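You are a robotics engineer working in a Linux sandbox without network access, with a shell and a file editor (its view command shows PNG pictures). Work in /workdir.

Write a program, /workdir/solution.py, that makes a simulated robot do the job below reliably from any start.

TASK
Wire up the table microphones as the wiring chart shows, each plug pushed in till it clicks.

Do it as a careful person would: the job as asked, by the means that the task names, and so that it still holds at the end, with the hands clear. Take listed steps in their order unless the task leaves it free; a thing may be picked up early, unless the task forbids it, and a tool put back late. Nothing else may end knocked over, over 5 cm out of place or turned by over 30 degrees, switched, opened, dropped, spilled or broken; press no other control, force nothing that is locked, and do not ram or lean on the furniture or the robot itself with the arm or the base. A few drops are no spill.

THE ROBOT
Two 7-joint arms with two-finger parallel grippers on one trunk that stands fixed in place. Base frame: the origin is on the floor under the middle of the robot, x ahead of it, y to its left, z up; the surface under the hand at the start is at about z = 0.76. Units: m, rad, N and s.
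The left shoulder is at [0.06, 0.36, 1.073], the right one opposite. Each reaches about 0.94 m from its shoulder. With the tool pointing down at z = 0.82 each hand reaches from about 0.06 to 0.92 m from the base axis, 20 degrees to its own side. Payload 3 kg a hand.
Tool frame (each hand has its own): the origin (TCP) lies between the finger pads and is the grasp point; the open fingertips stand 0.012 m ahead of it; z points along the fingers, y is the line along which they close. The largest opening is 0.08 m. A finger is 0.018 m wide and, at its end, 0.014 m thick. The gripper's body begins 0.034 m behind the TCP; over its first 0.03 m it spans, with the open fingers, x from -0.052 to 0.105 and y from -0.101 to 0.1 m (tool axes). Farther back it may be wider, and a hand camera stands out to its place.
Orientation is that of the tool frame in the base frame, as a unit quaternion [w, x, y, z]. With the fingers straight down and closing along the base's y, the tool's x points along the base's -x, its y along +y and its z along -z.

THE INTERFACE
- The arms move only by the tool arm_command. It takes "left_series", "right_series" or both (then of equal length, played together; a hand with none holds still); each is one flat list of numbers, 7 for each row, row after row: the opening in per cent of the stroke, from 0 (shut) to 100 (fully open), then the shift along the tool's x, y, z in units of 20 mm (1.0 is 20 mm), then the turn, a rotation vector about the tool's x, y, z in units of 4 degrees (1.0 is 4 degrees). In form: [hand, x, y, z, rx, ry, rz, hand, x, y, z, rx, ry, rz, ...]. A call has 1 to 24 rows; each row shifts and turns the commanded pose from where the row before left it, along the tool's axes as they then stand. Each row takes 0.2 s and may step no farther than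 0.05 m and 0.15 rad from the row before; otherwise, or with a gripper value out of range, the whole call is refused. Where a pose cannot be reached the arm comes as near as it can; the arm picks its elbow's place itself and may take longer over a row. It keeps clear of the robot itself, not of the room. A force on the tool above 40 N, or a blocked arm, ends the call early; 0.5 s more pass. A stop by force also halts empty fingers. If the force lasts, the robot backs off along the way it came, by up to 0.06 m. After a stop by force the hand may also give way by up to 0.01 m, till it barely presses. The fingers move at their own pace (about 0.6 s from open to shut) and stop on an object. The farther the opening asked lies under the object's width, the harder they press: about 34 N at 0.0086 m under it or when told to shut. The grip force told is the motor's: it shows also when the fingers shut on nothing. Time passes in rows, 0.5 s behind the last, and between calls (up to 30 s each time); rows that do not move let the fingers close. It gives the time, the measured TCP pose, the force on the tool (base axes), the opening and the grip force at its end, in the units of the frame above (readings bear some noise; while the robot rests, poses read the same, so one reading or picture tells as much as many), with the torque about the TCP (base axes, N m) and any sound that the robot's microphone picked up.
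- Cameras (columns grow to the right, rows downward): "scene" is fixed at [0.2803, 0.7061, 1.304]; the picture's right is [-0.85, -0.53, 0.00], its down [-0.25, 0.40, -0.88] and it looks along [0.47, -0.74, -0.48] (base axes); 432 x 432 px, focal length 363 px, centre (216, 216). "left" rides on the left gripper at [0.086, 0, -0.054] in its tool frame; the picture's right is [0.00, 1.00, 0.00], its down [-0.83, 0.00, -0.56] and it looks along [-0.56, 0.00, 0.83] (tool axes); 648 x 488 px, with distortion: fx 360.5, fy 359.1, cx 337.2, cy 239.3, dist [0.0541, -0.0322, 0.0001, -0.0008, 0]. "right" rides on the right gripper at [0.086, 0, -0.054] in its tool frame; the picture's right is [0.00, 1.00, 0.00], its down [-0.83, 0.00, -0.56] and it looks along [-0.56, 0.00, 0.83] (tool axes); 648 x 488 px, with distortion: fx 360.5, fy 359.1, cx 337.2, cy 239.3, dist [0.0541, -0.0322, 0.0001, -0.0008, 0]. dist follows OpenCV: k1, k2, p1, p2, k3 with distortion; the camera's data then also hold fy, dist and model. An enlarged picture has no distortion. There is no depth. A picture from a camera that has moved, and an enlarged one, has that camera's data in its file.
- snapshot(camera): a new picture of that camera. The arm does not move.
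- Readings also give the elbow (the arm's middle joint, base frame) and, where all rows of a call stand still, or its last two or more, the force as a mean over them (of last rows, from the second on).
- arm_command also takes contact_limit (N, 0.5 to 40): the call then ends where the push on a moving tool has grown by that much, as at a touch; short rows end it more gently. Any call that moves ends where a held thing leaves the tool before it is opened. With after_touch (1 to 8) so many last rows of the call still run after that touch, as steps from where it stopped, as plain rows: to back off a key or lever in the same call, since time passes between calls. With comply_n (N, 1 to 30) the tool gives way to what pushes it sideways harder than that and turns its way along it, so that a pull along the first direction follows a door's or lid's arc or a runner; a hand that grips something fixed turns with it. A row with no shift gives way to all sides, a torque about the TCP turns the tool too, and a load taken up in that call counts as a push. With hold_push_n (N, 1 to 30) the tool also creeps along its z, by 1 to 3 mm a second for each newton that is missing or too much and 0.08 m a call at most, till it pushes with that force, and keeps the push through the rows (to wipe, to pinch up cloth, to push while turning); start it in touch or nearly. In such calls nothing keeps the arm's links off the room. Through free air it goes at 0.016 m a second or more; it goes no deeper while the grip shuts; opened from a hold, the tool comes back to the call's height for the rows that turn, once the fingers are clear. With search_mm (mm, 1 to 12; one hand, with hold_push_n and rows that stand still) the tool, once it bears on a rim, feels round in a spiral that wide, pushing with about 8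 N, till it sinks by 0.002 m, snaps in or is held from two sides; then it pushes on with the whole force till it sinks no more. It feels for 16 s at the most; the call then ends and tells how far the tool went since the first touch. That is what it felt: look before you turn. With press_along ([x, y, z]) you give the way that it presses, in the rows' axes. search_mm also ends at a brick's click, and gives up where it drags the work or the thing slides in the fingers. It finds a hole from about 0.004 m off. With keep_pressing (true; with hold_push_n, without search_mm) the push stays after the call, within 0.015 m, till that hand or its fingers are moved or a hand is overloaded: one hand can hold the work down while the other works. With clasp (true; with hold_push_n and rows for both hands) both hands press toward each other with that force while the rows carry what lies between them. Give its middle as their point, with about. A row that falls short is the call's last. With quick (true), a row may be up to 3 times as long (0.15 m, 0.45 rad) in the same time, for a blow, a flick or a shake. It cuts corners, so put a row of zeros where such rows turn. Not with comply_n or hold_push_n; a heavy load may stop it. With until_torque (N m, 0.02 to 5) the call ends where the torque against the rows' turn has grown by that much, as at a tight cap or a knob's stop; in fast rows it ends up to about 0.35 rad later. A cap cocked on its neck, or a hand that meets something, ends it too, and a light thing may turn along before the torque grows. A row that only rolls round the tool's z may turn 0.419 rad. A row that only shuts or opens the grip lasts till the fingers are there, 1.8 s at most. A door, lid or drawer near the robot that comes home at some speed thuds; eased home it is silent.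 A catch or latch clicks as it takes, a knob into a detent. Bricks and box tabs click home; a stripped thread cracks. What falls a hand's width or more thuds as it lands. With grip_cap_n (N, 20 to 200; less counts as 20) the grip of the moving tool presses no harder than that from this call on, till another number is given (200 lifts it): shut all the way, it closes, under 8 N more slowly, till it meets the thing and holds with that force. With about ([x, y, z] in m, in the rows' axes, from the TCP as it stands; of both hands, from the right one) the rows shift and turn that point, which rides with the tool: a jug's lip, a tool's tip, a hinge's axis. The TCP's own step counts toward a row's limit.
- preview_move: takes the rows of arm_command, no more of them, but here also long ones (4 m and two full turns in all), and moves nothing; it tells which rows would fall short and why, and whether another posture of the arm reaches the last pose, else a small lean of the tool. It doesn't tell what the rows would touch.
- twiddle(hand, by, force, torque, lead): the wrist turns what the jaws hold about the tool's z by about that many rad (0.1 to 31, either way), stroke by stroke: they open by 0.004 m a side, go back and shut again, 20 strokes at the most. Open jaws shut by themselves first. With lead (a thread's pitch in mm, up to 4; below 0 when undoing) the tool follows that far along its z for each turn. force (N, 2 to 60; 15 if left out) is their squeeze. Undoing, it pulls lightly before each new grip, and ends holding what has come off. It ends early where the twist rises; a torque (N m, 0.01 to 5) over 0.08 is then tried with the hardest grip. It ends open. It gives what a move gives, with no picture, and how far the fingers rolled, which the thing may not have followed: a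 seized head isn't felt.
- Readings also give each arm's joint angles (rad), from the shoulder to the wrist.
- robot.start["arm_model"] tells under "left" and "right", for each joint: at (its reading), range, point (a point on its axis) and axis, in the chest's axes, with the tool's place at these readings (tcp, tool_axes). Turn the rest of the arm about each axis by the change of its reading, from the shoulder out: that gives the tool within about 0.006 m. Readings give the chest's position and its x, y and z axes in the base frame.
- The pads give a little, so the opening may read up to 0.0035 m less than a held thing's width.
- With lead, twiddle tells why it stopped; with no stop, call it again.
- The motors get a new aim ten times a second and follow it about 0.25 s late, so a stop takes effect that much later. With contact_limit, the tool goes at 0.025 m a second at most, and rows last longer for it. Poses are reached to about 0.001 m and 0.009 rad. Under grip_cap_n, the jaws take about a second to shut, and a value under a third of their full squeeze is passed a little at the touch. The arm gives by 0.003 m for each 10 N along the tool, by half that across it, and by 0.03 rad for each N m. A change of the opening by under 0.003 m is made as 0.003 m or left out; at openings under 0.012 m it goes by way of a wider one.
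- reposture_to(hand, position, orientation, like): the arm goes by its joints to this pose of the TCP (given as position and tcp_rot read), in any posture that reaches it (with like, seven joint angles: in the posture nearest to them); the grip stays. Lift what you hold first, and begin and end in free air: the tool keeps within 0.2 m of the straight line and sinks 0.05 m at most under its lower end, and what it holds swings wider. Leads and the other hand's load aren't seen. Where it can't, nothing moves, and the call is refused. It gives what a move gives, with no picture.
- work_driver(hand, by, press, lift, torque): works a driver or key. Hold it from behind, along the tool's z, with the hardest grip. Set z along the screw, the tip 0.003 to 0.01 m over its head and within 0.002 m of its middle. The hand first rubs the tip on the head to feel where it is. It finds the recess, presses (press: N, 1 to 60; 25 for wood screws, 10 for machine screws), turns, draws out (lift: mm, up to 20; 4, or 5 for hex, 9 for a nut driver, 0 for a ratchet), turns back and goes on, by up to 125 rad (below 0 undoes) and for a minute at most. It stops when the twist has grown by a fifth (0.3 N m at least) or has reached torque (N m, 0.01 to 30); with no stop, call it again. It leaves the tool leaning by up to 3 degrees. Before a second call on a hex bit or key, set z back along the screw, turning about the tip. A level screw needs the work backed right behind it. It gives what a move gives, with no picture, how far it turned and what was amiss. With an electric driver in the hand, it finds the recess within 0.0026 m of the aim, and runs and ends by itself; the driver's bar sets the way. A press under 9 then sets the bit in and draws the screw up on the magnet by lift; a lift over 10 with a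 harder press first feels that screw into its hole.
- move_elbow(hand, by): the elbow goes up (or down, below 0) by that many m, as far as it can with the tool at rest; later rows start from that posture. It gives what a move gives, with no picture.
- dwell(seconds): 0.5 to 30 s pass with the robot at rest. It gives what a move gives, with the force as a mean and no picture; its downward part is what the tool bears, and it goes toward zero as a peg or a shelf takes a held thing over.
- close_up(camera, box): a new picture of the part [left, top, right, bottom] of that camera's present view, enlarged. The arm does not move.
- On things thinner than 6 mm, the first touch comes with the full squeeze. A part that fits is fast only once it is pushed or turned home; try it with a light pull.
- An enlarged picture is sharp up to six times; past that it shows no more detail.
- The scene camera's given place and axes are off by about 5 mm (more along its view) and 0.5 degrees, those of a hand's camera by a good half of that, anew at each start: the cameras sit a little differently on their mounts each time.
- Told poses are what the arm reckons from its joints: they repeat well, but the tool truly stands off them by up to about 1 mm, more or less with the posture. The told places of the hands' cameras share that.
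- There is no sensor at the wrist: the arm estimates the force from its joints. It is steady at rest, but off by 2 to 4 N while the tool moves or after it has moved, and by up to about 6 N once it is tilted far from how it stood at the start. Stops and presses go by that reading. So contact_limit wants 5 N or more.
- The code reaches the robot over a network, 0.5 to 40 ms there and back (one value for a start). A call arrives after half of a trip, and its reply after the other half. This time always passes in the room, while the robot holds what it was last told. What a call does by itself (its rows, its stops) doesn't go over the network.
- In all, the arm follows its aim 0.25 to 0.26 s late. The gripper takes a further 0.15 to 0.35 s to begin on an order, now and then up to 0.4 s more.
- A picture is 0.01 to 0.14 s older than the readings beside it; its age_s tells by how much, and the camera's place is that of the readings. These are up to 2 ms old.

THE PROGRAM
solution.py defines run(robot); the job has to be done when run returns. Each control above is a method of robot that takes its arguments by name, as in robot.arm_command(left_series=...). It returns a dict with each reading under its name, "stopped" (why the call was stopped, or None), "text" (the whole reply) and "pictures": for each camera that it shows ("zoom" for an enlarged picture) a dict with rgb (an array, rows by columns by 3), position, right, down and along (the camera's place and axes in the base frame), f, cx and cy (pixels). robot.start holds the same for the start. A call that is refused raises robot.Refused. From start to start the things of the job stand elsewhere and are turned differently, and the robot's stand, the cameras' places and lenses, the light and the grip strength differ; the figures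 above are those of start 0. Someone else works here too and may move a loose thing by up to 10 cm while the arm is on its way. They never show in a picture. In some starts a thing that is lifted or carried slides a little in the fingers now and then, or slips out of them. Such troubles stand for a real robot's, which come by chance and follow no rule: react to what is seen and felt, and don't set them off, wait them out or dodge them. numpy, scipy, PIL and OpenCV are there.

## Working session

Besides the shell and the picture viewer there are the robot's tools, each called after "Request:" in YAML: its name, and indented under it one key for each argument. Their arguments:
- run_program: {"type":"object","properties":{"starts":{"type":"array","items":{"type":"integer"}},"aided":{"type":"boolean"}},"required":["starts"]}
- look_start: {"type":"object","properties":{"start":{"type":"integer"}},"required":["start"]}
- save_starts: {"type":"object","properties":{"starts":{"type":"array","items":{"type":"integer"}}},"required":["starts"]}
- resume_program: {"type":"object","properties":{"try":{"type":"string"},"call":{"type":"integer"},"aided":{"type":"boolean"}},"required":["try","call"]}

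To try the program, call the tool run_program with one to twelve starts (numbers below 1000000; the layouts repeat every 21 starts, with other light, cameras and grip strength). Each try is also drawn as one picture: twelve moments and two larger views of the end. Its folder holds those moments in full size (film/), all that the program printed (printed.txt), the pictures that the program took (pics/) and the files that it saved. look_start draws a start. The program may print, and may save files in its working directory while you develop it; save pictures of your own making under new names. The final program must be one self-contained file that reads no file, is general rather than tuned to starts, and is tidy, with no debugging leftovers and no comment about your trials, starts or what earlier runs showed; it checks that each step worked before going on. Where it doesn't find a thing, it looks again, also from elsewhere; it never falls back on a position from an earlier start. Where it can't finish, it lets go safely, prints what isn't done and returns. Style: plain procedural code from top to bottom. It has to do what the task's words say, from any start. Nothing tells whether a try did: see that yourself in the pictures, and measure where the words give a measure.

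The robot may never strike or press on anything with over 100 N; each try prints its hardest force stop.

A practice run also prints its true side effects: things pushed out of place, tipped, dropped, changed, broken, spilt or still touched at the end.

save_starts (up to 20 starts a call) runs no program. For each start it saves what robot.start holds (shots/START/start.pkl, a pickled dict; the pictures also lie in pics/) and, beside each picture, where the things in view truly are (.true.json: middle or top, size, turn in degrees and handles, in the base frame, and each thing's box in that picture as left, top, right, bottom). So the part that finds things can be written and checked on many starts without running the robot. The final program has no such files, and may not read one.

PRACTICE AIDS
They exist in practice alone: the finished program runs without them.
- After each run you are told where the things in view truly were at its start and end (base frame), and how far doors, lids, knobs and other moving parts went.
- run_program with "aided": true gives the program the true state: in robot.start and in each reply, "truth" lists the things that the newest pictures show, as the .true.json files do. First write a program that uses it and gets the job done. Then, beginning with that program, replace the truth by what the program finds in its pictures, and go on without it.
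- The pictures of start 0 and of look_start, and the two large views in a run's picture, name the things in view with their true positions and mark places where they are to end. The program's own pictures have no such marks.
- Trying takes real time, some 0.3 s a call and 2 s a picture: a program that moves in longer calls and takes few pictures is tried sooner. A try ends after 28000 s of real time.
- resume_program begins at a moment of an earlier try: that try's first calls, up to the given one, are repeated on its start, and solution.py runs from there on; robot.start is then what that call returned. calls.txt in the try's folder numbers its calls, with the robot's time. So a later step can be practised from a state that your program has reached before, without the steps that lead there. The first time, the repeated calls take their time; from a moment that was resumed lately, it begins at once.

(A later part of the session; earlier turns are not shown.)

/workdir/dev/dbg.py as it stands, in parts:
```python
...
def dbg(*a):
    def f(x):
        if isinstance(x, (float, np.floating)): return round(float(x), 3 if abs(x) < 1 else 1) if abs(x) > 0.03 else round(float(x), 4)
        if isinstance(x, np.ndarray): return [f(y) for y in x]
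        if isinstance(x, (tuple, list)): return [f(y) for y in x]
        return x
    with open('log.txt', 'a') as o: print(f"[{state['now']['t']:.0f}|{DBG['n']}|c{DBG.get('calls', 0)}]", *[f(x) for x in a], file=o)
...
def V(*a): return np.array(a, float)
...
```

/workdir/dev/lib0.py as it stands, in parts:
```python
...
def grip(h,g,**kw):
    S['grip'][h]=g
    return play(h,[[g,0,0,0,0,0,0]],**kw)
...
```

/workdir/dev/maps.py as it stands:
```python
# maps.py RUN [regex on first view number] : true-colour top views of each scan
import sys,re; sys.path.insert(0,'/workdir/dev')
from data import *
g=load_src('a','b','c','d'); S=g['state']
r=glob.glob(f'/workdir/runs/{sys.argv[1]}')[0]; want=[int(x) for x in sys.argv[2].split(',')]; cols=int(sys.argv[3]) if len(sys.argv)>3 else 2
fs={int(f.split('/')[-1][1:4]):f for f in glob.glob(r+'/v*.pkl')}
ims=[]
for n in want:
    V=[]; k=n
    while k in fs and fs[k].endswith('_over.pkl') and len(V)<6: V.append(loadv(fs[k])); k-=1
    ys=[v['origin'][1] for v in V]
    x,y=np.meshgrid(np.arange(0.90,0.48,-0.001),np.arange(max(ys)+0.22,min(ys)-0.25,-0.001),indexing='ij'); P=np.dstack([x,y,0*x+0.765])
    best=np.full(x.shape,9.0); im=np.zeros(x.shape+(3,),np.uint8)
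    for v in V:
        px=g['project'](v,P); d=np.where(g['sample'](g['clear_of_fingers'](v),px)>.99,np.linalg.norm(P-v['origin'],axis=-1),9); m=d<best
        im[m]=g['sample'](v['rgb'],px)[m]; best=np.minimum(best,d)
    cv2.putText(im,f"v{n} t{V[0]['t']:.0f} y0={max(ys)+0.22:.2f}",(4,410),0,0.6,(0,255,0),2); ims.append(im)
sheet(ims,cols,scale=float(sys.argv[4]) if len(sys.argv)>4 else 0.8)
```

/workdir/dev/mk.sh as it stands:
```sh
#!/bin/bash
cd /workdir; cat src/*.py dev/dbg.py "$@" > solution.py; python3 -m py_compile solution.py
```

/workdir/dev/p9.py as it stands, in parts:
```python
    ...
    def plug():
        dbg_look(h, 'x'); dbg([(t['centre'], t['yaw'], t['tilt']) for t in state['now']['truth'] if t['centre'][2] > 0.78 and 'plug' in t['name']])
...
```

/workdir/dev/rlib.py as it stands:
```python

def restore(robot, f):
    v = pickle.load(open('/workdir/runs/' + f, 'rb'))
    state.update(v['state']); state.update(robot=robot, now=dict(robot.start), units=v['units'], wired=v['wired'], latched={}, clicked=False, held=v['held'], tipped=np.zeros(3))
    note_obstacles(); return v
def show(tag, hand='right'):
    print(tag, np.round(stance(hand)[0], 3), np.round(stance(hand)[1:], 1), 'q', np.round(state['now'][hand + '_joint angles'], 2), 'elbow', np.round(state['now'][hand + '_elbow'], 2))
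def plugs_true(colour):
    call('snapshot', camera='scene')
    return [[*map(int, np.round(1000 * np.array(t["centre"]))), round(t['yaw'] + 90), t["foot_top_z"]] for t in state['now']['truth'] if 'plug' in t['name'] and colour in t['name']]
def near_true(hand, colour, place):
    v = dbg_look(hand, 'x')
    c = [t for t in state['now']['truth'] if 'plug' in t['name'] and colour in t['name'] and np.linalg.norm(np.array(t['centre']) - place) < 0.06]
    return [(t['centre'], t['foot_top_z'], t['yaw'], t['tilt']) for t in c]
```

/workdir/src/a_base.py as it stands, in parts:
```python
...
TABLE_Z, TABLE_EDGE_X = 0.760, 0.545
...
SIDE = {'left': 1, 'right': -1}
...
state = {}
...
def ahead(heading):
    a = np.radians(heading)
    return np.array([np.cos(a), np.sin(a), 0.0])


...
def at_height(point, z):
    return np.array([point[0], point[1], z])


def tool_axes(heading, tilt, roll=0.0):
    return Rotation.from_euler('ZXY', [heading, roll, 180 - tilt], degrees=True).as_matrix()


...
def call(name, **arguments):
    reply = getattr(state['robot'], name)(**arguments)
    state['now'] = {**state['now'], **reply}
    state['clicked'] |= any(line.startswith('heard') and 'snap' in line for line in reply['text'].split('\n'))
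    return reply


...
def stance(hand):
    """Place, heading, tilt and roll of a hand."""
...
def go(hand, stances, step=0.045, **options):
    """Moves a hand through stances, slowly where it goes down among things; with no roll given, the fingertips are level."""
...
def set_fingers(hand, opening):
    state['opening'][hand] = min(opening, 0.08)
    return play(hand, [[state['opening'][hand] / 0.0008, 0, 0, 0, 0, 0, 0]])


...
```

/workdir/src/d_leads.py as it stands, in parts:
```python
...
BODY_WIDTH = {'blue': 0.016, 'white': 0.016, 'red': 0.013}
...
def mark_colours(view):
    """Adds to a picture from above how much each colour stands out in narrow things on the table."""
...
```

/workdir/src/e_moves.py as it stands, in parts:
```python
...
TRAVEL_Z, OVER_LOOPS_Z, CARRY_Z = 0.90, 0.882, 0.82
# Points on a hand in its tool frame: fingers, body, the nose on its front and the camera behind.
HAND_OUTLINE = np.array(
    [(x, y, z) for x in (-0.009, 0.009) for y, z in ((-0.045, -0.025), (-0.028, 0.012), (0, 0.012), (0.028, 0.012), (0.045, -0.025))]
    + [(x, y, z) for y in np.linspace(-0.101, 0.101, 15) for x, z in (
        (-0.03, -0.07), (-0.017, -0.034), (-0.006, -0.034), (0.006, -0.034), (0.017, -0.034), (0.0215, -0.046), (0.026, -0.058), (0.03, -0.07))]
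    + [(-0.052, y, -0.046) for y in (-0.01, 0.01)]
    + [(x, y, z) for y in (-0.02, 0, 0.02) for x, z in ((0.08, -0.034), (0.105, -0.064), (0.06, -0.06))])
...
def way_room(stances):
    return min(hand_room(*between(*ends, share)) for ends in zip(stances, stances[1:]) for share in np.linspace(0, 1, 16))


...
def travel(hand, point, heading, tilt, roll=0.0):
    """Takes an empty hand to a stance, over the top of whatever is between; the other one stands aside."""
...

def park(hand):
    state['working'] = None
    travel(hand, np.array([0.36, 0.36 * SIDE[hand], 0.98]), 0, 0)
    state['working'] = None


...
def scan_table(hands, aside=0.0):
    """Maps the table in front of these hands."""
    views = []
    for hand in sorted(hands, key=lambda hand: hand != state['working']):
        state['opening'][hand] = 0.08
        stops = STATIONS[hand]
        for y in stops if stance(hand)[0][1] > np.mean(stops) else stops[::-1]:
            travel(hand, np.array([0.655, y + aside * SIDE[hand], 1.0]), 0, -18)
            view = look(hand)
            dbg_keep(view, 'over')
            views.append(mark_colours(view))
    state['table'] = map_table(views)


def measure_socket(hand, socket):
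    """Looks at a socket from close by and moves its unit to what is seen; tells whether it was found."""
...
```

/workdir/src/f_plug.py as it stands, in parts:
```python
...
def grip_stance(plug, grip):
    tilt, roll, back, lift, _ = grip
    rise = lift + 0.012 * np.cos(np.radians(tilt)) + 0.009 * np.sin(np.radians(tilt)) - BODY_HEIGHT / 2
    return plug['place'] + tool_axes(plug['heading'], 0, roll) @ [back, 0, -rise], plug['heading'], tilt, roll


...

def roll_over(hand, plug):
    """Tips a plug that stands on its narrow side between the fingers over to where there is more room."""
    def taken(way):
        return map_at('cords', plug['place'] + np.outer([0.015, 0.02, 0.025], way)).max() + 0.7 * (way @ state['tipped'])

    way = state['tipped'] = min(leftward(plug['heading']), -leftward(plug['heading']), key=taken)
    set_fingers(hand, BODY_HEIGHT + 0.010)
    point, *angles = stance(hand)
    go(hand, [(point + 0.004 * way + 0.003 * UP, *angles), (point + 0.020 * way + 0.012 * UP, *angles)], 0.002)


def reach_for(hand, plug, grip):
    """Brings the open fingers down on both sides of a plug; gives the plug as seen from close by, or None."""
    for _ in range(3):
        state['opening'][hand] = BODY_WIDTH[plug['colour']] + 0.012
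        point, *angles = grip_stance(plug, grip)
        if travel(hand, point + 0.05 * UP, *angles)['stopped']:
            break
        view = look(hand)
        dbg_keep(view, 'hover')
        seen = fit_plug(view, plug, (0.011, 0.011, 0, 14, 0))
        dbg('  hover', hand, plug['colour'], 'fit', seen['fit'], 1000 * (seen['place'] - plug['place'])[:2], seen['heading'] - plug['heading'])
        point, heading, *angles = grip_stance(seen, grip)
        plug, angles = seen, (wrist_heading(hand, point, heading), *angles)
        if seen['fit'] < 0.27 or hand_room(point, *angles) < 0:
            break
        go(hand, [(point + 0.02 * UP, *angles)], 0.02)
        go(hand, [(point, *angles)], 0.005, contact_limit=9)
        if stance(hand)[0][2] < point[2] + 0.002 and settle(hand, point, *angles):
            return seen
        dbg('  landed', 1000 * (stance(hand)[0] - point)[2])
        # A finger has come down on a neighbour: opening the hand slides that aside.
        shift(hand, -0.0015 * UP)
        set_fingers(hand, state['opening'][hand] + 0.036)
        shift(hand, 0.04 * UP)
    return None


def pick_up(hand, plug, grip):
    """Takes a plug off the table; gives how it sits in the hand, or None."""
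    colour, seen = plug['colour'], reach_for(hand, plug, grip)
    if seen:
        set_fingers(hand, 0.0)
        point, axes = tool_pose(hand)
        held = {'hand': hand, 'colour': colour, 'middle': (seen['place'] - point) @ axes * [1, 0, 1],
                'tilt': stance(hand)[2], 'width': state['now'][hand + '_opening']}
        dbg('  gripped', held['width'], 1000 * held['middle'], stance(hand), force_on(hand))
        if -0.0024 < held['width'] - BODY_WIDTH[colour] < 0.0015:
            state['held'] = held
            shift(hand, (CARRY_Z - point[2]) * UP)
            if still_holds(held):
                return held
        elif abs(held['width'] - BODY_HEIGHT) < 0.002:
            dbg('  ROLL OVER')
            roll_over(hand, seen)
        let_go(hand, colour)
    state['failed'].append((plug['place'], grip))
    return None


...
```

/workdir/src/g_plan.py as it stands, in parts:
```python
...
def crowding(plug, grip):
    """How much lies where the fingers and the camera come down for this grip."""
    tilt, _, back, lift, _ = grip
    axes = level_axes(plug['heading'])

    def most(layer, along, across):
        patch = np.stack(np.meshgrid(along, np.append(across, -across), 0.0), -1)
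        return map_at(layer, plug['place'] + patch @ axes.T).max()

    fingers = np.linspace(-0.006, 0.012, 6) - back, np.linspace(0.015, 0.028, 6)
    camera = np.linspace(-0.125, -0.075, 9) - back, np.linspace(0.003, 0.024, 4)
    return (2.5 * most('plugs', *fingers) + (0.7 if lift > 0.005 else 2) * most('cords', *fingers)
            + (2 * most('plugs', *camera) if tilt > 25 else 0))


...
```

```bash
cd /workdir; cat > dev/r1.py <<'E'
def run(robot):
    restore(robot, '038_start59/v064_socket.pkl'); hand = 'right'
    show('begin')
    for y in (-0.2, -0.6):
        travel(hand, V(0.655, y, 1.0), 0, -18); show('station')
    t = state['now']['t']; r = call('move_elbow', hand=hand, by=0.3); show(f"elbow up {state['now']['t'] - t:.1f}s"); print(r['text'].split('\n')[-1][:200])
    travel(hand, V(0.5, -0.36, 1.05), 0, 0); show('safe')
    t = state['now']['t']
    r = call('reposture_to', hand=hand, position=state['now']['right_position'], orientation=state['now']['right_tcp_rot'], like=[0.0, -0.2, 0.0, 2.3, 0.0, 1.1, 0.0]); show(f"reposture {state['now']['t'] - t:.1f}s")
    print(r['text'].split('\n')[-1][:300])
    for y in (0.0, -0.6):
        travel(hand, V(0.655, y, 1.0), 0, -18); show('station')
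    for place, heading, tilt in (((0.66, -0.33), -83, 20), ((0.75, -0.2), 0, 20), ((0.62, -0.1), 100, 20), ((0.75, -0.1), 0, 20), ((0.78, -0.1), 90, 0)):
        travel(hand, V(*place, 0.9), heading, tilt); show(f'pose {heading}')
    for y in (0.0, -0.6):
        travel(hand, V(0.655, y, 1.0), 0, -18); show('station')
    park(hand); show('park')
E
dev/mk.sh dev/rlib.py dev/r1.py
```

```text
(no output)
```

Request:
resume_program:
  try: "038_start59"
  call: 336

```text
start 59: the program ran to its end; ended at 508 s after 15 calls; force stops 0; side effects: none; picture: runs/044_start59/film.png
truly, at the start (base frame, m): red audio lead middle [0.582, 0.177, 0.764]; red audio plug middle [0.572, 0.339, 0.767], turned 10.0 degrees; red audio plug middle [0.578, 0.013, 0.766], turned -177.0 degrees; white usb lead middle [0.601, 0.295, 0.764]; white usb plug middle [0.61, 0.455, 0.766], turned -7.0 degrees; white usb plug middle [0.643, 0.146, 0.767], turned -147.0 degrees; blue network lead middle [0.718, 0.165, 0.763]; blue network plug middle [0.687, 0.326, 0.766], turned 11.0 degrees; blue network plug middle [0.749, 0.003, 0.766], turned -169.0 degrees; blue network lead middle [0.585, -0.268, 0.763]; blue network plug middle [0.577, -0.103, 0.766], turned 3.0 degrees; blue network plug middle [0.593, -0.432, 0.766], turned -177.0 degrees; blue network lead middle [0.66, -0.185, 0.763]; blue network plug middle [0.651, -0.021, 0.766], turned 3.0 degrees; blue network plug middle [0.668, -0.35, 0.766], turned -177.0 degrees; blue network lead middle [0.721, -0.307, 0.763]
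truly, at the end (base frame, m): red audio lead middle [0.584, 0.178, 0.764]; red audio plug middle [0.573, 0.339, 0.767], turned 14.0 degrees; red audio plug middle [0.578, 0.013, 0.766], turned -180.0 degrees; white usb lead middle [0.604, 0.295, 0.764]; white usb plug middle [0.61, 0.456, 0.766], turned -6.0 degrees; white usb plug middle [0.643, 0.146, 0.767], turned -148.0 degrees; blue network lead middle [0.693, 0.127, 0.776]; blue network plug middle [0.763, 0.198, 0.784], turned -79.0 degrees; blue network plug middle [0.787, 0.12, 0.784], turned -87.0 degrees; blue network lead middle [0.697, 0.02, 0.773]; blue network plug middle [0.788, 0.058, 0.784], turned -92.0 degrees; blue network plug middle [0.782, -0.034, 0.784], turned -90.0 degrees; blue network lead middle [0.74, 0.008, 0.773]; blue network plug middle [0.77, 0.156, 0.776], turned 29.0 degrees; blue network lead middle [0.68, -0.179, 0.769]; blue network plug middle [0.78, -0.097, 0.784], turned -94.0 degrees
begin [ 0.741 -0.193  0.853] [-2.2 20.1 -0.1] q [ 2.36 -1.44 -1.75  1.75 -1.78  1.19  1.08] elbow [ 0.34 -0.52  1.1 ]
station [ 0.656 -0.2    1.001] [  0.2 -17.9   0. ] q [ 2.45 -1.31 -1.5   1.49 -1.08  1.87  0.86] elbow [ 0.35 -0.49  1.16]
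station [ 0.656 -0.6    1.   ] [  0.2 -18.1   0. ] q [ 1.96 -1.3  -1.52  1.35 -1.25  1.99  0.2 ] elbow [ 0.25 -0.61  1.16]
elbow up 2.2s [ 0.656 -0.599  1.   ] [  0.2 -18.1   0.1] q [ 2.49 -0.57 -2.74  1.44 -0.3   1.48 -0.21] elbow [ 0.27 -0.48  1.3 ]
stops so far: 4, the hardest at 47 N
safe [ 0.5   -0.361  1.049] [-0.1  0.  -0.2] q [ 2.27  0.44 -2.33  2.44  0.36  1.04 -0.29] elbow [ 0.05 -0.26  1.38]
reposture 5.0s [ 0.5   -0.361  1.049] [-0.3  0.1  0.1] q [-0.08 -0.3   0.07  2.45  0.03  0.98 -0.02] elbow [ 0.05 -0.35  1.4 ]
stops so far: 4, the hardest at 47 N
station [0.653 0.001 0.998] [  0.1 -17.9  -0.6] q [ 0.32  0.76  0.3   1.12 -0.05  1.56  0.57] elbow [ 0.31 -0.25  1.25]
station [ 0.656 -0.6    0.998] [  0.3 -18.1   0.3] q [-0.35  0.55 -0.    1.44 -0.1   1.45 -0.33] elbow [ 0.28 -0.44  1.3 ]
pose -83 [ 0.66  -0.331  0.899] [-83.3  19.9   0.1] q [ 0.26  0.4  -0.15  2.02 -0.42  0.78  1.88] elbow [ 0.25 -0.32  1.33]
pose 0 [ 0.75 -0.2   0.9 ] [ 0.1 19.8 -0. ] q [ 0.01  0.58  0.23  1.83 -0.45  0.44  0.56] elbow [ 0.3  -0.34  1.29]
pose 100 [ 0.62  -0.099  0.9  ] [100.1  19.8   0.1] q [-0.6   0.74  1.03  2.   -0.43  0.71 -1.13] elbow [ 0.3  -0.44  1.28]
pose 0 [ 0.75 -0.1   0.9 ] [ 0.1 20.   0.1] q [ 0.19  0.66  0.2   1.68 -0.48  0.52  0.7 ] elbow [ 0.31 -0.3   1.27]
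pose 90 [ 0.78  -0.101  0.899] [90.2 -0.  -0.2] q [-0.    0.98  0.57  1.13 -0.51  1.16 -1.01] elbow [ 0.36 -0.32  1.19]
station [0.656 0.001 1.001] [ -0.3 -18.1  -0.1] q [ 0.23  0.79  0.44  1.1  -0.13  1.57  0.62] elbow [ 0.32 -0.26  1.24]
station [ 0.656 -0.599  1.   ] [ -0.2 -18.1  -0. ] q [-0.51  0.55  0.21  1.44 -0.2   1.47 -0.26] elbow [ 0.27 -0.46  1.3 ]
park [ 0.359 -0.361  0.98 ] [0.  0.1 0.1] q [-0.29 -0.72  0.33  2.95  0.28  0.9  -0.21] elbow [-0.08 -0.29  1.36]
```

```bash
cd /workdir; rm -rf old/src5; cp -r src old/src5; python3 - <<'E'
import re
def sub(f,a,b):
    s=open(f).read(); assert s.count(a)==1,(f,a,s.count(a)); open(f,'w').write(s.replace(a,b))
sub('src/e_moves.py','''def park(hand):
    state['working'] = None
    travel(hand, np.array([0.36, 0.36 * SIDE[hand], 0.98]), 0, 0)
    state['working'] = None
''','''def wound_up(hand):
    return abs(state['now'][hand + '_joint angles'][2]) > 0.7


def park(hand):
    """Takes a hand out of the way, and unwinds its arm if the joints have crept round."""
    state['working'] = None
    travel(hand, np.array([0.40, 0.38 * SIDE[hand], 1.0]), 0, 0)
    state['working'] = None
    if wound_up(hand):
        dbg('  UNWIND', hand, state['now'][hand + '_joint angles'])
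        try:
            call('reposture_to', hand=hand, position=state['now'][hand + '_position'],
                 orientation=state['now'][hand + '_tcp_rot'], like=PLAIN_POSTURE)
        except state['robot'].Refused as refusal:
            print('The arm stays as it is:', refusal)
''')
sub('src/e_moves.py','''            views.append(mark_colours(view))
''','''            views.append(mark_colours(view))
        if wound_up(hand):
            park(hand)
            state['working'] = hand
''')
sub('src/e_moves.py',"# Points on a hand in its tool frame","PLAIN_POSTURE = [0.0, -0.5, 0.0, 2.7, 0.0, 0.95, 0.0]\n# Points on a hand in its tool frame")
s=open('src/f_plug.py').read()
a=s.index('def roll_over'); b=s.index('def reach_for')
s=s[:a]+'''def roll_over(hand):
    """Turns a plug that was taken on its narrow side, as low as the hand can, so that it falls flat when let go."""
    point, heading, *_ = stance(hand)
    state['tipped'] *= -1
    angles = heading, 10, 56 * state['tipped'] * np.sign(ahead(heading)[1])
    high = at_height(point, TABLE_Z + 0.012 - (HAND_OUTLINE @ tool_axes(*angles)[2]).min())
    while way_room([(high, heading, 10, 0), (high, *angles)]) < 0.01:
        high[0] -= 0.01
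    go(hand, [(high, heading, 10, 0), (high, *angles)], 0.02)
    set_fingers(hand, 0.024)
    go(hand, [(at_height(high, TRAVEL_Z), heading, 10)])


'''+s[b:]
open('src/f_plug.py','w').write(s)
sub('src/f_plug.py','''        state['opening'][hand] = BODY_WIDTH[plug['colour']] + 0.012
        point, *angles = grip_stance(plug, grip)
''','''        # The gap beside the plug is too narrow for a neighbour's cord to get in.
        state['opening'][hand] = BODY_WIDTH[plug['colour']] + 0.0045 + 0.0002 * abs(grip[1])
        point, *angles = grip_stance(plug, grip)
''')
sub('src/f_plug.py','state[\'opening\'][hand] + 0.036)','state[\'opening\'][hand] + 0.04)')
sub('src/f_plug.py','''            roll_over(hand, seen)
        let_go''','''            roll_over(hand)
            return None
        let_go''')
sub('src/a_base.py',"tipped=np.zeros(3)","tipped=1")
sub('src/g_plan.py',"np.linspace(0.015, 0.028, 6)","np.linspace(0.014, 0.026, 6)")
E
sed -i 's/tipped=np.zeros(3)/tipped=1/' dev/rlib.py dev/q4.py; dev/mk.sh; python3 dev/lg.py '038_start6[015]' | cut -c1-200 | grep -v "^\[.*sq[0-9]*:[-0-9./]*\*$" | head -60
```

```text
== 038_start60

[85|14|c59] rake c6.7 left .69 .18 .77 .64 .19 .77
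[101|17|c69] LINE L30 c4 @0.66,0.26,80 t3.8 push 5:8 6:12 8:8 |SHOULDERS push 5:0 5:7 6:11*
[295|42|c225] move_plug c7.2 .76 -.51 -75.5 right 10 10 .00 .00 1.0 .63 -.71 -100.3
[445|63|c333] move_plug c7.2 .77 -.41 -77.0 right 10 10 .00 .00 1.0 .63 -.69 -103.9
[596|83|c444] move_plug c8.6 .66 .34 85.5 left 10 -10 .00 .00 1.0 .68 .46 83.2
[622|87|c461] USB L30 c5 @0.64,0.14,-100 t3.6 push 1:10 2:10 4:12*
[659|93|c489] call box USB L20 c0 @0.67,0.44,73 way2 t3.5 push 2:11 2:16 6:14*
[694|99|c520] REC L30 c3 @0.61,0.28,83 t7.0 push -0:5 2:9 4:10*
[727|105|c546] recorder IN L20 c0 @0.59,0.04,-92 t-0.8 t5.1 push 2:16 4:17 6:16* |END []
== 038_start61

[20|7|c16] move_plug c9.2 .71 .00 -93.0 left 10 10 .00 .00 1.0 .65 -.11 -100.7
[44|11|c33] rake c9.3 left .71 .08 .77 .65 .11 .77
[126|21|c88] LINE L30 c4 @0.70,0.24,57 t3.3 push 6:11 8:11 9:12*
[280|44|c209] move_plug c6.0 .73 -.47 -80.0 right 20 0 .00 .00 .0 .68 -.51 -92.6
[454|67|c344] move_plug c6.3 .77 -.53 -81.5 right 10 10 .00 .00 1.0 .68 -.69 -98.5
[611|88|c462] move_plug c8.6 .69 .35 81.5 left 10 -10 .00 .00 1.0 .70 .47 81.5
[637|92|c482] USB L30 c4 @0.66,0.15,-100 t3.0 push 3:12 4:13 6:12*
[675|98|c513] call box USB L20 c0 @0.69,0.42,76 way1 t3.4 push 2:14 3:13 6:12*
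[709|104|c541] REC L30 c3 @0.63,0.30,80 t2.3 push 4:14 5:14 8:14*
[744|110|c572] recorder IN L20 c0 @0.60,0.03,-100 t1.8 push 5:18 7:18 8:17* |END []
== 038_start65

[21|7|c16] rake c12.2 left .71 .16 .77 .62 .15 .77
[104|17|c71] LINE L30 c6 @0.64,0.16,90 |sock 3,1,0 |landed 10.2 |landed 10.0 w15.4 t3.7 push 0:14 1:19 7:11 |SHOULDERS push 3:18 3:17 4:13*
[301|43|c232] move_plug c6.6 .60 -.51 -94.5 right 20 0 .00 .00 .0 .68 -.63 -88.1
[449|64|c348] move_plug c13.5 .75 -.61 -93.0 right 10 10 .00 .00 1.0 .61 -.53 -124.3 w15.4
[538|77|c414] rake c18.9 right .74 -.38 .77 .68 -.34 .77
[554|81|c425] rake c20.2 right .76 -.35 .77 .69 -.32 .77
[645|93|c493] move_plug c8.5 .62 .23 87.0 left 20 0 .00 .00 .0 .70 .35 80.9
[673|97|c513] USB L30 c6 @0.64,0.04,-103 way1 t1.6 push 2:11 3:11 5:12*
[712|103|c541] call box USB L20 c0 @0.67,0.30,62 way2 t2.6 push 3:12 4:12 6:15*
[749|109|c572] move_plug c13.5 .59 .15 100.0 right 20 0 .00 .00 .0 .63 .15 90.2
[779|113|c594] move_plug c9.0 .63 .15 85.5 left 20 0 .00 .00 .0 .63 .43 90.2
[808|117|c614] REC L30 c4 @0.64,0.11,-87 t9.0 push -0:5 1:9 2:9*
[844|123|c643] recorder IN L20 c0 @0.63,0.40,72 t1.3 push 4:18 6:17 8:17* |END []
```

Request:
run_program:
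  starts: [63,64,66,67,73,78]
  aided: true

```text
start 63: the program ran to its end; ended at 755 s after 569 calls; force stops 1, the hardest at 48 N; side effects: none; picture: runs/045_start63/film.png
truly, at the start (base frame, m): red audio lead middle [0.609, 0.162, 0.763]; red audio plug middle [0.624, 0.327, 0.766], turned -5.0 degrees; red audio plug middle [0.594, -0.002, 0.766], turned 175.0 degrees; white usb lead middle [0.705, 0.183, 0.763]; white usb plug middle [0.761, 0.336, 0.766], turned -20.0 degrees; white usb plug middle [0.648, 0.031, 0.766], turned 160.0 degrees; blue network lead middle [0.733, 0.088, 0.763]; blue network plug middle [0.767, 0.246, 0.766], turned -4.0 degrees; blue network plug middle [0.691, -0.07, 0.766], turned 170.0 degrees; blue network lead middle [0.701, -0.482, 0.763]; blue network plug middle [0.725, -0.319, 0.766], turned -9.0 degrees; blue network plug middle [0.677, -0.644, 0.766], turned 171.0 degrees; blue network lead middle [0.609, -0.4, 0.763]; blue network plug middle [0.582, -0.238, 0.766], turned 9.0 degrees; blue network plug middle [0.636, -0.562, 0.766], turned -171.0 degrees; blue network lead middle [0.671, -0.329, 0.763]
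truly, at the end (base frame, m): red audio lead middle [0.676, 0.183, 0.801]; red audio plug middle [0.765, 0.218, 0.784], turned -90.0 degrees; red audio plug middle [0.766, 0.166, 0.84], turned -89.0 degrees; white usb lead middle [0.677, 0.091, 0.802]; white usb plug middle [0.764, 0.123, 0.784], turned -90.0 degrees; white usb plug middle [0.765, 0.076, 0.84], turned -89.0 degrees; blue network lead middle [0.689, -0.011, 0.773]; blue network plug middle [0.767, 0.038, 0.784], turned -89.0 degrees; blue network plug middle [0.787, -0.042, 0.784], turned -89.0 degrees; blue network lead middle [0.686, -0.436, 0.774]; blue network plug middle [0.782, -0.417, 0.784], turned -92.0 degrees; blue network plug middle [0.759, -0.495, 0.784], turned -91.0 degrees; blue network lead middle [0.706, -0.33, 0.778]; blue network plug middle [0.79, -0.255, 0.784], turned -89.0 degrees; blue network plug middle [0.781, -0.355, 0.784], turned -87.0 degrees; blue network lead middle [0.699, -0.142, 0.773]
All leads are plugged in.

start 64: the program ran to its end; ended at 706 s after 555 calls; force stops 5, the hardest at 40 N; side effects: none; picture: runs/045_start64/film.png
truly, at the start (base frame, m): red audio lead middle [0.607, 0.075, 0.763]; red audio plug middle [0.603, 0.24, 0.766], turned 1.0 degrees; red audio plug middle [0.611, -0.09, 0.766], turned -179.0 degrees; white usb lead middle [0.685, 0.107, 0.763]; white usb plug middle [0.648, 0.265, 0.766], turned 8.0 degrees; white usb plug middle [0.736, -0.047, 0.766], turned -163.0 degrees; blue network lead middle [0.706, 0.009, 0.765]; blue network plug middle [0.701, 0.172, 0.766], turned 9.0 degrees; blue network plug middle [0.686, -0.154, 0.766], turned 171.0 degrees; blue network lead middle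 [0.731, -0.312, 0.763]; blue network plug middle [0.724, -0.148, 0.766], turned 1.0 degrees; blue network plug middle [0.743, -0.477, 0.766], turned -176.0 degrees; blue network lead middle [0.608, -0.391, 0.763]; blue network plug middle [0.58, -0.229, 0.766], turned 10.0 degrees; blue network plug middle [0.637, -0.553, 0.766], turned -170.0 degrees; blue network lead middle [0.715, -0.415, 0.763]
truly, at the end (base frame, m): red audio lead middle [0.656, 0.161, 0.8]; red audio plug middle [0.732, 0.218, 0.784], turned -75.0 degrees; red audio plug middle [0.747, 0.168, 0.839], turned -74.0 degrees; white usb lead middle [0.68, 0.073, 0.801]; white usb plug middle [0.756, 0.126, 0.784], turned -75.0 degrees; white usb plug middle [0.768, 0.081, 0.84], turned -74.0 degrees; blue network lead middle [0.689, -0.006, 0.77]; blue network plug middle [0.781, 0.045, 0.784], turned -76.0 degrees; blue network plug middle [0.773, -0.042, 0.783], turned -86.0 degrees; blue network lead middle [0.734, -0.46, 0.774]; blue network plug middle [0.808, -0.421, 0.784], turned -88.0 degrees; blue network plug middle [0.837, -0.51, 0.785], turned -105.0 degrees; blue network lead middle [0.711, -0.161, 0.773]; blue network plug middle [0.778, -0.105, 0.784], turned -88.0 degrees; blue network plug middle [0.818, -0.199, 0.784], turned -84.0 degrees; blue network lead middle [0.726, -0.307, 0.773]
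All leads are plugged in.

start 66: the program ran to its end; ended at 1293 s after 1111 calls; force stops 73, the hardest at 146 N; side effects: mic seat1 tipped; mic rack was pushed out of place; picture: runs/045_start66/film.png
truly, at the start (base frame, m): red audio lead middle [0.662, 0.105, 0.763]; red audio plug middle [0.657, 0.269, 0.766], turned 2.0 degrees; red audio plug middle [0.666, -0.06, 0.766], turned -178.0 degrees; white usb lead middle [0.739, 0.127, 0.763]; white usb plug middle [0.75, 0.289, 0.766], turned -4.0 degrees; white usb plug middle [0.728, -0.035, 0.766], turned 176.0 degrees; blue network lead middle [0.686, 0.173, 0.763]; blue network plug middle [0.685, 0.337, 0.766], turned 0.0 degrees; blue network plug middle [0.686, 0.008, 0.766], turned -180.0 degrees; blue network lead middle [0.591, -0.42, 0.763]; blue network plug middle [0.591, -0.255, 0.766], turned 0.0 degrees; blue network plug middle [0.591, -0.584, 0.766], turned 180.0 degrees; blue network lead middle [0.636, -0.406, 0.763]; blue network plug middle [0.645, -0.242, 0.766], turned -3.0 degrees; blue network plug middle [0.626, -0.57, 0.766], turned 177.0 degrees; blue network lead middle [0.689, -0.343, 0.763]
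truly, at the end (base frame, m): red audio plug middle [0.552, 0.048, 0.766], turned 162.0 degrees; blue network lead middle [0.652, 0.381, 0.86]; blue network plug middle [0.605, 0.265, 0.889], turned -142.0 degrees; blue network lead middle [0.689, -0.155, 0.782]; blue network plug middle [0.643, -0.052, 0.784], turned -110.0 degrees; blue network plug middle [0.797, -0.28, 0.784], turned -128.0 degrees; blue network lead middle [0.581, 0.124, 0.849]; blue network plug middle [0.667, 0.009, 0.785], turned -115.0 degrees; blue network lead middle [0.698, -0.402, 0.776]; blue network plug middle [0.76, -0.332, 0.784], turned -127.0 degrees; blue network plug middle [0.773, -0.508, 0.785], turned -93.0 degrees; seat one microphone middle [0.692, 0.104, 0.844], turned -141.0 degrees; control unit middle [0.801, 0.339, 0.817], turned 174.0 degrees
Not plugged in till it clicked: control REC, recorder IN

start 67: the program ran to its end; ended at 792 s after 603 calls; force stops 1, the hardest at 40 N; side effects: none; picture: runs/045_start67/film.png
truly, at the start (base frame, m): red audio lead middle [0.647, 0.127, 0.763]; red audio plug middle [0.669, 0.291, 0.766], turned -8.0 degrees; red audio plug middle [0.625, -0.036, 0.766], turned 172.0 degrees; white usb lead middle [0.727, 0.188, 0.763]; white usb plug middle [0.739, 0.35, 0.766], turned -4.0 degrees; white usb plug middle [0.698, 0.028, 0.766], turned 164.0 degrees; blue network lead middle [0.73, 0.116, 0.764]; blue network plug middle [0.721, 0.28, 0.767], turned 4.0 degrees; blue network plug middle [0.73, -0.048, 0.766], turned 177.0 degrees; blue network lead middle [0.618, -0.398, 0.763]; blue network plug middle [0.618, -0.233, 0.766], turned 0.0 degrees; blue network plug middle [0.618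, -0.562, 0.766], turned -180.0 degrees; blue network lead middle [0.75, -0.319, 0.763]; blue network plug middle [0.744, -0.155, 0.766], turned 2.0 degrees; blue network plug middle [0.755, -0.483, 0.766], turned -178.0 degrees; blue network lead middle [0.666, -0.299, 0.763]
truly, at the end (base frame, m): red audio lead middle [0.672, 0.224, 0.802]; red audio plug middle [0.758, 0.266, 0.784], turned -85.0 degrees; red audio plug middle [0.763, 0.214, 0.84], turned -85.0 degrees; white usb lead middle [0.68, 0.139, 0.801]; white usb plug middle [0.768, 0.126, 0.84], turned -88.0 degrees; white usb plug middle [0.765, 0.17, 0.784], turned -84.0 degrees; blue network lead middle [0.693, 0.042, 0.773]; blue network plug middle [0.774, 0.087, 0.784], turned -86.0 degrees; blue network plug middle [0.79, 0.016, 0.784], turned -89.0 degrees; blue network lead middle [0.727, -0.252, 0.773]; blue network plug middle [0.805, -0.208, 0.784], turned -95.0 degrees; blue network plug middle [0.825, -0.303, 0.784], turned -90.0 degrees; blue network lead middle [0.745, -0.411, 0.774]; blue network plug middle [0.823, -0.366, 0.784], turned -94.0 degrees; blue network plug middle [0.844, -0.461, 0.785], turned -89.0 degrees; blue network lead middle [0.711, -0.091, 0.773]
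All leads are plugged in.

start 73: the program ran to its end; ended at 1119 s after 859 calls; force stops 2, the hardest at 42 N; side effects: none; picture: runs/045_start73/film.png
truly, at the start (base frame, m): red audio lead middle [0.703, 0.222, 0.763]; red audio plug middle [0.668, 0.383, 0.766], turned 12.0 degrees; red audio plug middle [0.737, 0.06, 0.766], turned -168.0 degrees; white usb lead middle [0.63, 0.2, 0.763]; white usb plug middle [0.631, 0.363, 0.766], turned -1.0 degrees; white usb plug middle [0.628, 0.038, 0.766], turned 179.0 degrees; blue network lead middle [0.729, 0.028, 0.763]; blue network plug middle [0.694, 0.189, 0.766], turned 12.0 degrees; blue network plug middle [0.764, -0.133, 0.766], turned -168.0 degrees; blue network lead middle [0.651, -0.243, 0.763]; blue network plug middle [0.681, -0.082, 0.766], turned -11.0 degrees; blue network plug middle [0.621, -0.405, 0.766], turned 169.0 degrees; blue network lead middle [0.692, -0.246, 0.763]; blue network plug middle [0.722, -0.084, 0.766], turned -11.0 degrees; blue network plug middle [0.662, -0.407, 0.766], turned 169.0 degrees; blue network lead middle [0.728, -0.378, 0.763]
truly, at the end (base frame, m): red audio lead middle [0.694, 0.303, 0.798]; red audio plug middle [0.786, 0.33, 0.784], turned -95.0 degrees; red audio plug middle [0.781, 0.279, 0.84], turned -95.0 degrees; white usb lead middle [0.699, 0.207, 0.786]; white usb plug middle [0.771, 0.19, 0.84], turned -95.0 degrees; white usb plug middle [0.776, 0.235, 0.784], turned -93.0 degrees; blue network lead middle [0.704, -0.408, 0.773]; blue network plug middle [0.777, -0.357, 0.784], turned -98.0 degrees; blue network plug middle [0.805, -0.454, 0.784], turned -97.0 degrees; blue network lead middle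 [0.729, 0.193, 0.804]; blue network plug middle [0.772, 0.151, 0.784], turned -95.0 degrees; blue network plug middle [0.771, 0.113, 0.784], turned -139.0 degrees; blue network lead middle [0.729, -0.029, 0.776]; blue network plug middle [0.815, -0.145, 0.784], turned -88.0 degrees; blue network plug middle [0.724, 0.068, 0.784], turned -135.0 degrees; blue network lead middle [0.714, -0.236, 0.773]
All leads are plugged in.

start 78: the program ran to its end; ended at 1365 s after 1077 calls; force stops 6, the hardest at 73 N; side effects: mic seat2 tipped; picture: runs/045_start78/film.png
truly, at the start (base frame, m): red audio lead middle [0.682, 0.146, 0.764]; red audio plug middle [0.67, 0.311, 0.767], turned 5.0 degrees; red audio plug middle [0.693, -0.018, 0.766], turned -176.0 degrees; white usb lead middle [0.719, 0.071, 0.764]; white usb plug middle [0.665, 0.222, 0.767], turned 26.0 degrees; white usb plug middle [0.762, -0.085, 0.766], turned -164.0 degrees; blue network lead middle [0.684, 0.266, 0.764]; blue network plug middle [0.689, 0.431, 0.766], turned -2.0 degrees; blue network plug middle [0.673, 0.102, 0.768], turned 173.0 degrees; blue network lead middle [0.581, -0.267, 0.764]; blue network plug middle [0.565, -0.105, 0.766], turned 8.0 degrees; blue network plug middle [0.547, -0.419, 0.766], turned 146.0 degrees; blue network lead middle [0.606, -0.346, 0.764]; blue network plug middle [0.665, -0.198, 0.766], turned -32.0 degrees; blue network plug middle [0.598, -0.508, 0.766], turned -176.0 degrees; blue network lead middle [0.689, -0.256, 0.763]
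truly, at the end (base frame, m): red audio lead middle [0.669, 0.227, 0.763]; red audio plug middle [0.641, 0.365, 0.766], turned 39.0 degrees; red audio plug middle [0.573, 0.114, 0.767], turned 114.0 degrees; white usb lead middle [0.636, 0.147, 0.764]; white usb plug middle [0.671, 0.299, 0.767], turned 3.0 degrees; white usb plug middle [0.62, -0.005, 0.766], turned -168.0 degrees; blue network lead middle [0.661, 0.203, 0.768]; blue network plug middle [0.63, 0.211, 0.789], turned -101.0 degrees; blue network lead middle [0.692, -0.16, 0.791]; blue network plug middle [0.703, -0.164, 0.784], turned -102.0 degrees; blue network plug middle [0.781, -0.262, 0.784], turned -128.0 degrees; blue network lead middle [0.588, -0.026, 0.846]; blue network plug middle [0.713, -0.102, 0.785], turned -99.0 degrees; blue network lead middle [0.531, 0.188, 0.854]; blue network plug middle [0.614, 0.15, 0.787], turned -102.0 degrees; blue network plug middle [0.534, 0.117, 0.875], turned -114.0 degrees
Not plugged in till it clicked: control USB, call box USB, control REC, recorder IN
```

```bash
cd /workdir; python3 dev/lg.py '045_start66' | cut -c1-230 | head -22; python3 dev/lg.py '045_start78' | cut -c1-230 | head -24;  python3 dev/lg.py '045_start73' | cut -c1-230 | head -34
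```

```text
== 045_start66

[22|7|c16] S1 IN L20 c5 @0.69,0.01,-90 way1 t6.3 |side11 -0,0.8,-7 sq6:-8/-10.3 g11 STOP40 sq7:-6/-9.5 g0 |side12 9,3.0,-5 sq4:-11/-10.9*
[104|15|c77] LINE L30 c4 @0.67,0.23,80 t-0.8 t3.5 push 4:20 6:16 8:20*
[151|22|c118] S1 OUT R20 c4 @0.65,-0.24,87 |sock 4,2,-2 t8.7 |side26 1,0.5,0 sq7:-5/14.7*
[210|30|c160] S2 IN R20 c1 @0.63,-0.32,-92 |sock 3,0,0 t5.9 |side34 -1,1.2,-0 sq10:-0/-13.6 g10 |UNWIND right [0.639, -0.707, -0.716, 2.8, -0.545, 1.0, 0.377]
[278|38|c210] S2 OUT R20 c4 @0.59,-0.26,92 |sock 4,2,-2 t7.1 |side42 -0,1.1,6 sq6:-7/12.2 g10 STOP40 sq7:-8/10.7*
[337|46|c256] S3 IN R20 c0 @0.61,-0.47,-108 t6.3 |side50 -1,1.1,-0 sq5:-9/-14.9 g10 STOP40 sq6:-6/-14.8 g5 |side51 6,1.1,1 sq4:-11/-14.1 g13 STOP( the force on the tool passed its limit at 54) sq5:-9/-14.2*
[408|55|c313] move_plug c6.4 .69 -.50 -84.5 right 10 10 .00 .00 1.0 .61 -.70 -99.2
[441|60|c334] S3 OUT R20 c2 @0.72,-0.40,67 |sock 4,2,-1 t8.0 |side64 0,0.1,1 sq5:-8/15.1*
[496|68|c377] S4 IN R20 c0 @0.62,-0.64,-96 |sock 3,1,0 t5.9 |side72 -1,-0.0,0 sq6:-8/-14.9 g14 STOP( the force on the tool passed its limit at 41) sq7:-5/-14.2 g3 |side73 8,2.2,1 sq2:-13/-13.8*
[566|76|c430] rake c19.5 left .75 .15 .77 .71 .17 .77
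[583|79|c440] rake c12.2 left .73 .23 .77 .64 .26 .77
[600|82|c450] move_plug c11.6 .63 .33 97.0 left 20 0 .00 .00 .0 .63 .45 100.2
[627|86|c469] USB L30b c6 @0.69,0.13,-80 way1 t4.5 push 2:10 4:9 6:11* |UNWIND left [0.639, -0.717, -0.719, 2.8, -0.546, 1.0, 0.372]
[670|92|c502] call box USB L20 c0 @0.63,0.37,93 t-0.2 push 5:17 6:16 9:16*
[708|98|c535] rake c12.0 left .67 .21 .77 .62 .19 .77
[723|101|c545] rake c16.5 left .68 -.03 .77 .63 -.03 .77
[737|104|c555] rake c17.5 left .67 -.00 .77 .60 -.02 .77
[754|107|c565] rake c18.0 left .65 .00 .77 .60 -.00 .77 STOP( the force on the tool passed its limit at 52)
[765|110|c573] REC L30 c5 @0.62,0.37,86 STOP( the force on the tool passed its limit at 95) STOP( the force on the tool passed its limit at 11) STOP( the force on the tool passed its limit at 10) |SOCKET NOT SEEN
[779|117|c589] REC L30 c5 @0.62,0.37,86 STOP( the force on the tool passed its limit at 75) STOP( the force on the tool passed its limit at 14) STOP( the force on the tool passed its limit at 98) |SOCKET NOT SEEN
== 045_start78

[21|7|c16] move_plug c9.2 .67 .10 -98.5 left 20 0 .00 .00 .0 .63 -.01 -97.4 w15.4
[51|11|c36] S1 IN L20 c8 @0.63,-0.02,-97 |hov 0.39 t7.6 |side15 -0,-1.0,-1 sq8:-3/-11.6*
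[117|18|c83] LINE L30b c8 @0.69,0.30,70 |landed 10.2 |landed 8.7 |landed 7.0
[153|25|c112] LINE L30 c7 @0.69,0.30,70 t5.3 push 4:13 5:13 7:16*
[194|32|c147] S1 OUT R20 c3 @0.69,-0.10,90 t7.3 |side36 0,-0.4,3 sq6:-6/14.5*
[251|40|c189] S2 IN R20 c0 @0.68,-0.26,-86 t4.7>5.3>7.4 |side44 -0,0.5,-1 sq7:-4/-13.0*
[313|48|c237] S2 OUT R20 c3 @0.67,-0.20,58 t4.4>5.3>6.7 |side52 1,0.2,-0 sq8:-5/14.9* |UNWIND right [0.621, -0.705, -0.703, 2.8, -0.538, 0.988, 0.361]
[377|56|c287] S3 IN R20 c3 @0.60,-0.38,-102 |landed 2.1 t7.6 |side61 -1,-1.3,-0 sq7:-4/-14.1*
[445|65|c339] S3 OUT R20 c12 @0.57,-0.08,142 t4.8>5.9 |side69 -1,-0.2,-2 sq9:-2/13.9 g8 |side70 10,-1.2,-1 sq5:-10/14.5 g11 STOP( the force on the tool passed its limit at 47) sq6:-10/14.4*
[528|74|c405] S4 IN R20 c0 @0.60,-0.40,-180 t7.7 |side78 1,-0.7,-1 sq7:-5/-14.3* |UNWIND right [0.62, -0.702, -0.705, 2.8, -0.517, 0.995, 0.349]
[592|81|c450] rake c22.5 left .76 -.03 .77 .69 -.06 .77
[608|84|c460] rake c17.0 left .70 -.06 .77 .61 -.06 .77
[625|87|c470] rake c17.8 left .67 -.07 .77 .62 -.07 .77
[640|90|c480] rake c20.0 left .67 -.04 .77 .62 -.04 .77 STOP( the force on the tool passed its limit at 47)
[656|93|c490] NONE
[674|100|c505] USB L30 c26 @0.56,0.01,-120 STOP40
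[702|106|c521] NONE
[720|113|c536] NONE
[738|120|c551] None cinf 
[747|123|c557] NONE
[763|130|c572] NONE
[779|137|c587] rake c16.3 right .71 -.79 .77 .74 -.73 .77
== 045_start73

[19|7|c16] move_plug c9.9 .76 -.13 -83.0 right 20 0 .00 .00 .0 .63 -.33 -99.5 |UNWIND right [0.764, -0.812, -0.846, 2.8, -0.667, 1.1, 0.452]
[56|11|c39] NONE
[72|18|c54] LINE R30 c10 @0.68,-0.08,78 |sock 3,0,0 |hov 0.42 t4.1 push 4:11 6:10 8:11* |UNWIND right [0.62, -0.698, -0.712, 2.8, -0.522, 0.986, 0.342]
[123|24|c86] S1 IN L20 c0 @0.61,-0.14,-92 t5.3>6.0 |side28 -1,1.4,-1 sq7:-4/-13.5*
[186|32|c133] move_plug c8.2 .66 -.40 -98.5 right 20 0 .00 .00 .0 .61 -.40 -109.3
[218|37|c154] S2 IN R20 c6 @0.72,-0.10,72 |sock 3,-0,0 t6.0 |side41 -1,-0.6,-0 sq8:-4/-13.9*
[280|45|c196] S1 OUT R20 c0 @0.63,-0.38,-107 |sock 3,2,-1 t2.1>3.4>5.1>7.3 |side49 1,0.5,-0 sq10:-1/14.6 g11 |side50 12,0.7,-0 sq5:-10/14.5*
[367|54|c265] S2 OUT R20 c5 @0.75,-0.21,82 t7.7 |side58 0,1.7,0 sq9:-2/13.6 g15 STOP40 sq10:-0/13.3*
[432|62|c313] S3 IN R20 c0 @0.70,-0.46,-83 t6.6 |side66 -0,1.0,-1 sq7:-6/-14.1*
[487|70|c355] rake c22.3 left .72 -.02 .77 .63 -.03 .77
[514|74|c369] rake c23.5 left .70 -.04 .77 .63 -.05 .77 |UNWIND right [0.71, -0.77, -0.796, 2.8, -0.609, 1.0, 0.422]
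[540|78|c384] rake c24.9 left .71 -.07 .77 .62 -.07 .77
[567|82|c398] S4 IN R20 c16 @0.65,-0.30,-77 t2.4>3.7>5.2>7.2 |side86 0,1.5,-1 sq4:-10/-14.0 g10 STOP( the force on the tool passed its limit at 42) sq5:-11/-13.1*
[627|90|c443] S3 OUT R20 c8 @0.65,-0.20,94 |sock 3,1,-1 t7.5 |side94 -1,1.0,0 sq8:-5/13.7*
[687|97|c488] move_plug c6.9 .63 .36 87.0 left 20 0 .00 .00 .0 .61 .44 92.0
[714|101|c508] move_plug c7.6 .61 .44 93.0 left 20 0 .00 .00 .0 .68 .44 80.3
[741|105|c528] move_plug c8.8 .68 .45 83.0 left 20 0 .00 .00 .0 .72 .45 73.0
[766|109|c547] move_plug c9.9 .72 .45 71.5 left 20 0 .00 .00 .0 .65 .45 85.3
[792|113|c567] USB L30 c10 @0.63,0.13,-98 t0.5 push 2:12 4:13 6:13*
[831|119|c598] call box USB L20 c0 @0.66,0.45,78 t1.6 push 5:11 7:10 9:9*
[864|125|c627] move_plug c13.9 .66 .38 100.0 left 20 0 .00 .00 .0 .63 .34 109.7
[891|129|c647] REC L30 c9 @0.64,0.34,104 t7.5 push 1:8 4:5 5:8*
[928|135|c677] rake c18.0 left .68 .12 .77 .60 .08 .77
[944|138|c687] recorder IN L20 c7 @0.65,0.05,-57 t6.1 push 6:20 8:20 8:24 |SHOULDERS push 18:0 20:1 22:0 |FOLLOW recorder IN [[0.0187, 0.101, 0.0], [0.0127, 0.041, 0.0]] |sock 6,2,-6
[1000|148|c747] NONE
[1015|155|c762] NONE
[1031|162|c777] rake c15.9 left .71 .18 .77 .71 .31 .77
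[1045|165|c787] recorder IN L20 c8 @0.74,0.22,13 |sock -4,-1,0 |hov 0.24
[1056|170|c797] recorder IN L20 c7 @0.67,0.15,-33 t2.6 push 4:13 5:18 6:22 |SHOULDERS push 1:19 2:18 3:15* |UNWIND left [0.742, -0.782, -0.827, 2.8, -0.635, 1.0, 0.426] |END []
```

```bash
cd /workdir; python3 dev/maps.py '045_start66' 76,98,101,104,107,110 3 0.7; cp v/a.png v/b.png; python3 dev/maps.py '045_start78' 7,81,84,87,90,93 3 0.7; cat > dev/stack.py <<'E'
import cv2,numpy as np,sys
ims=[cv2.imread(f'/workdir/v/{n}.png') for n in sys.argv[1:]]; w=max(i.shape[1] for i in ims)
cv2.imwrite('/workdir/v/a.png',np.vstack([np.pad(x,((0,0),(0,w-x.shape[1]),(0,0))) for x in ims]))
E
python3 dev/stack.py b a
```

```text
(no output)
```

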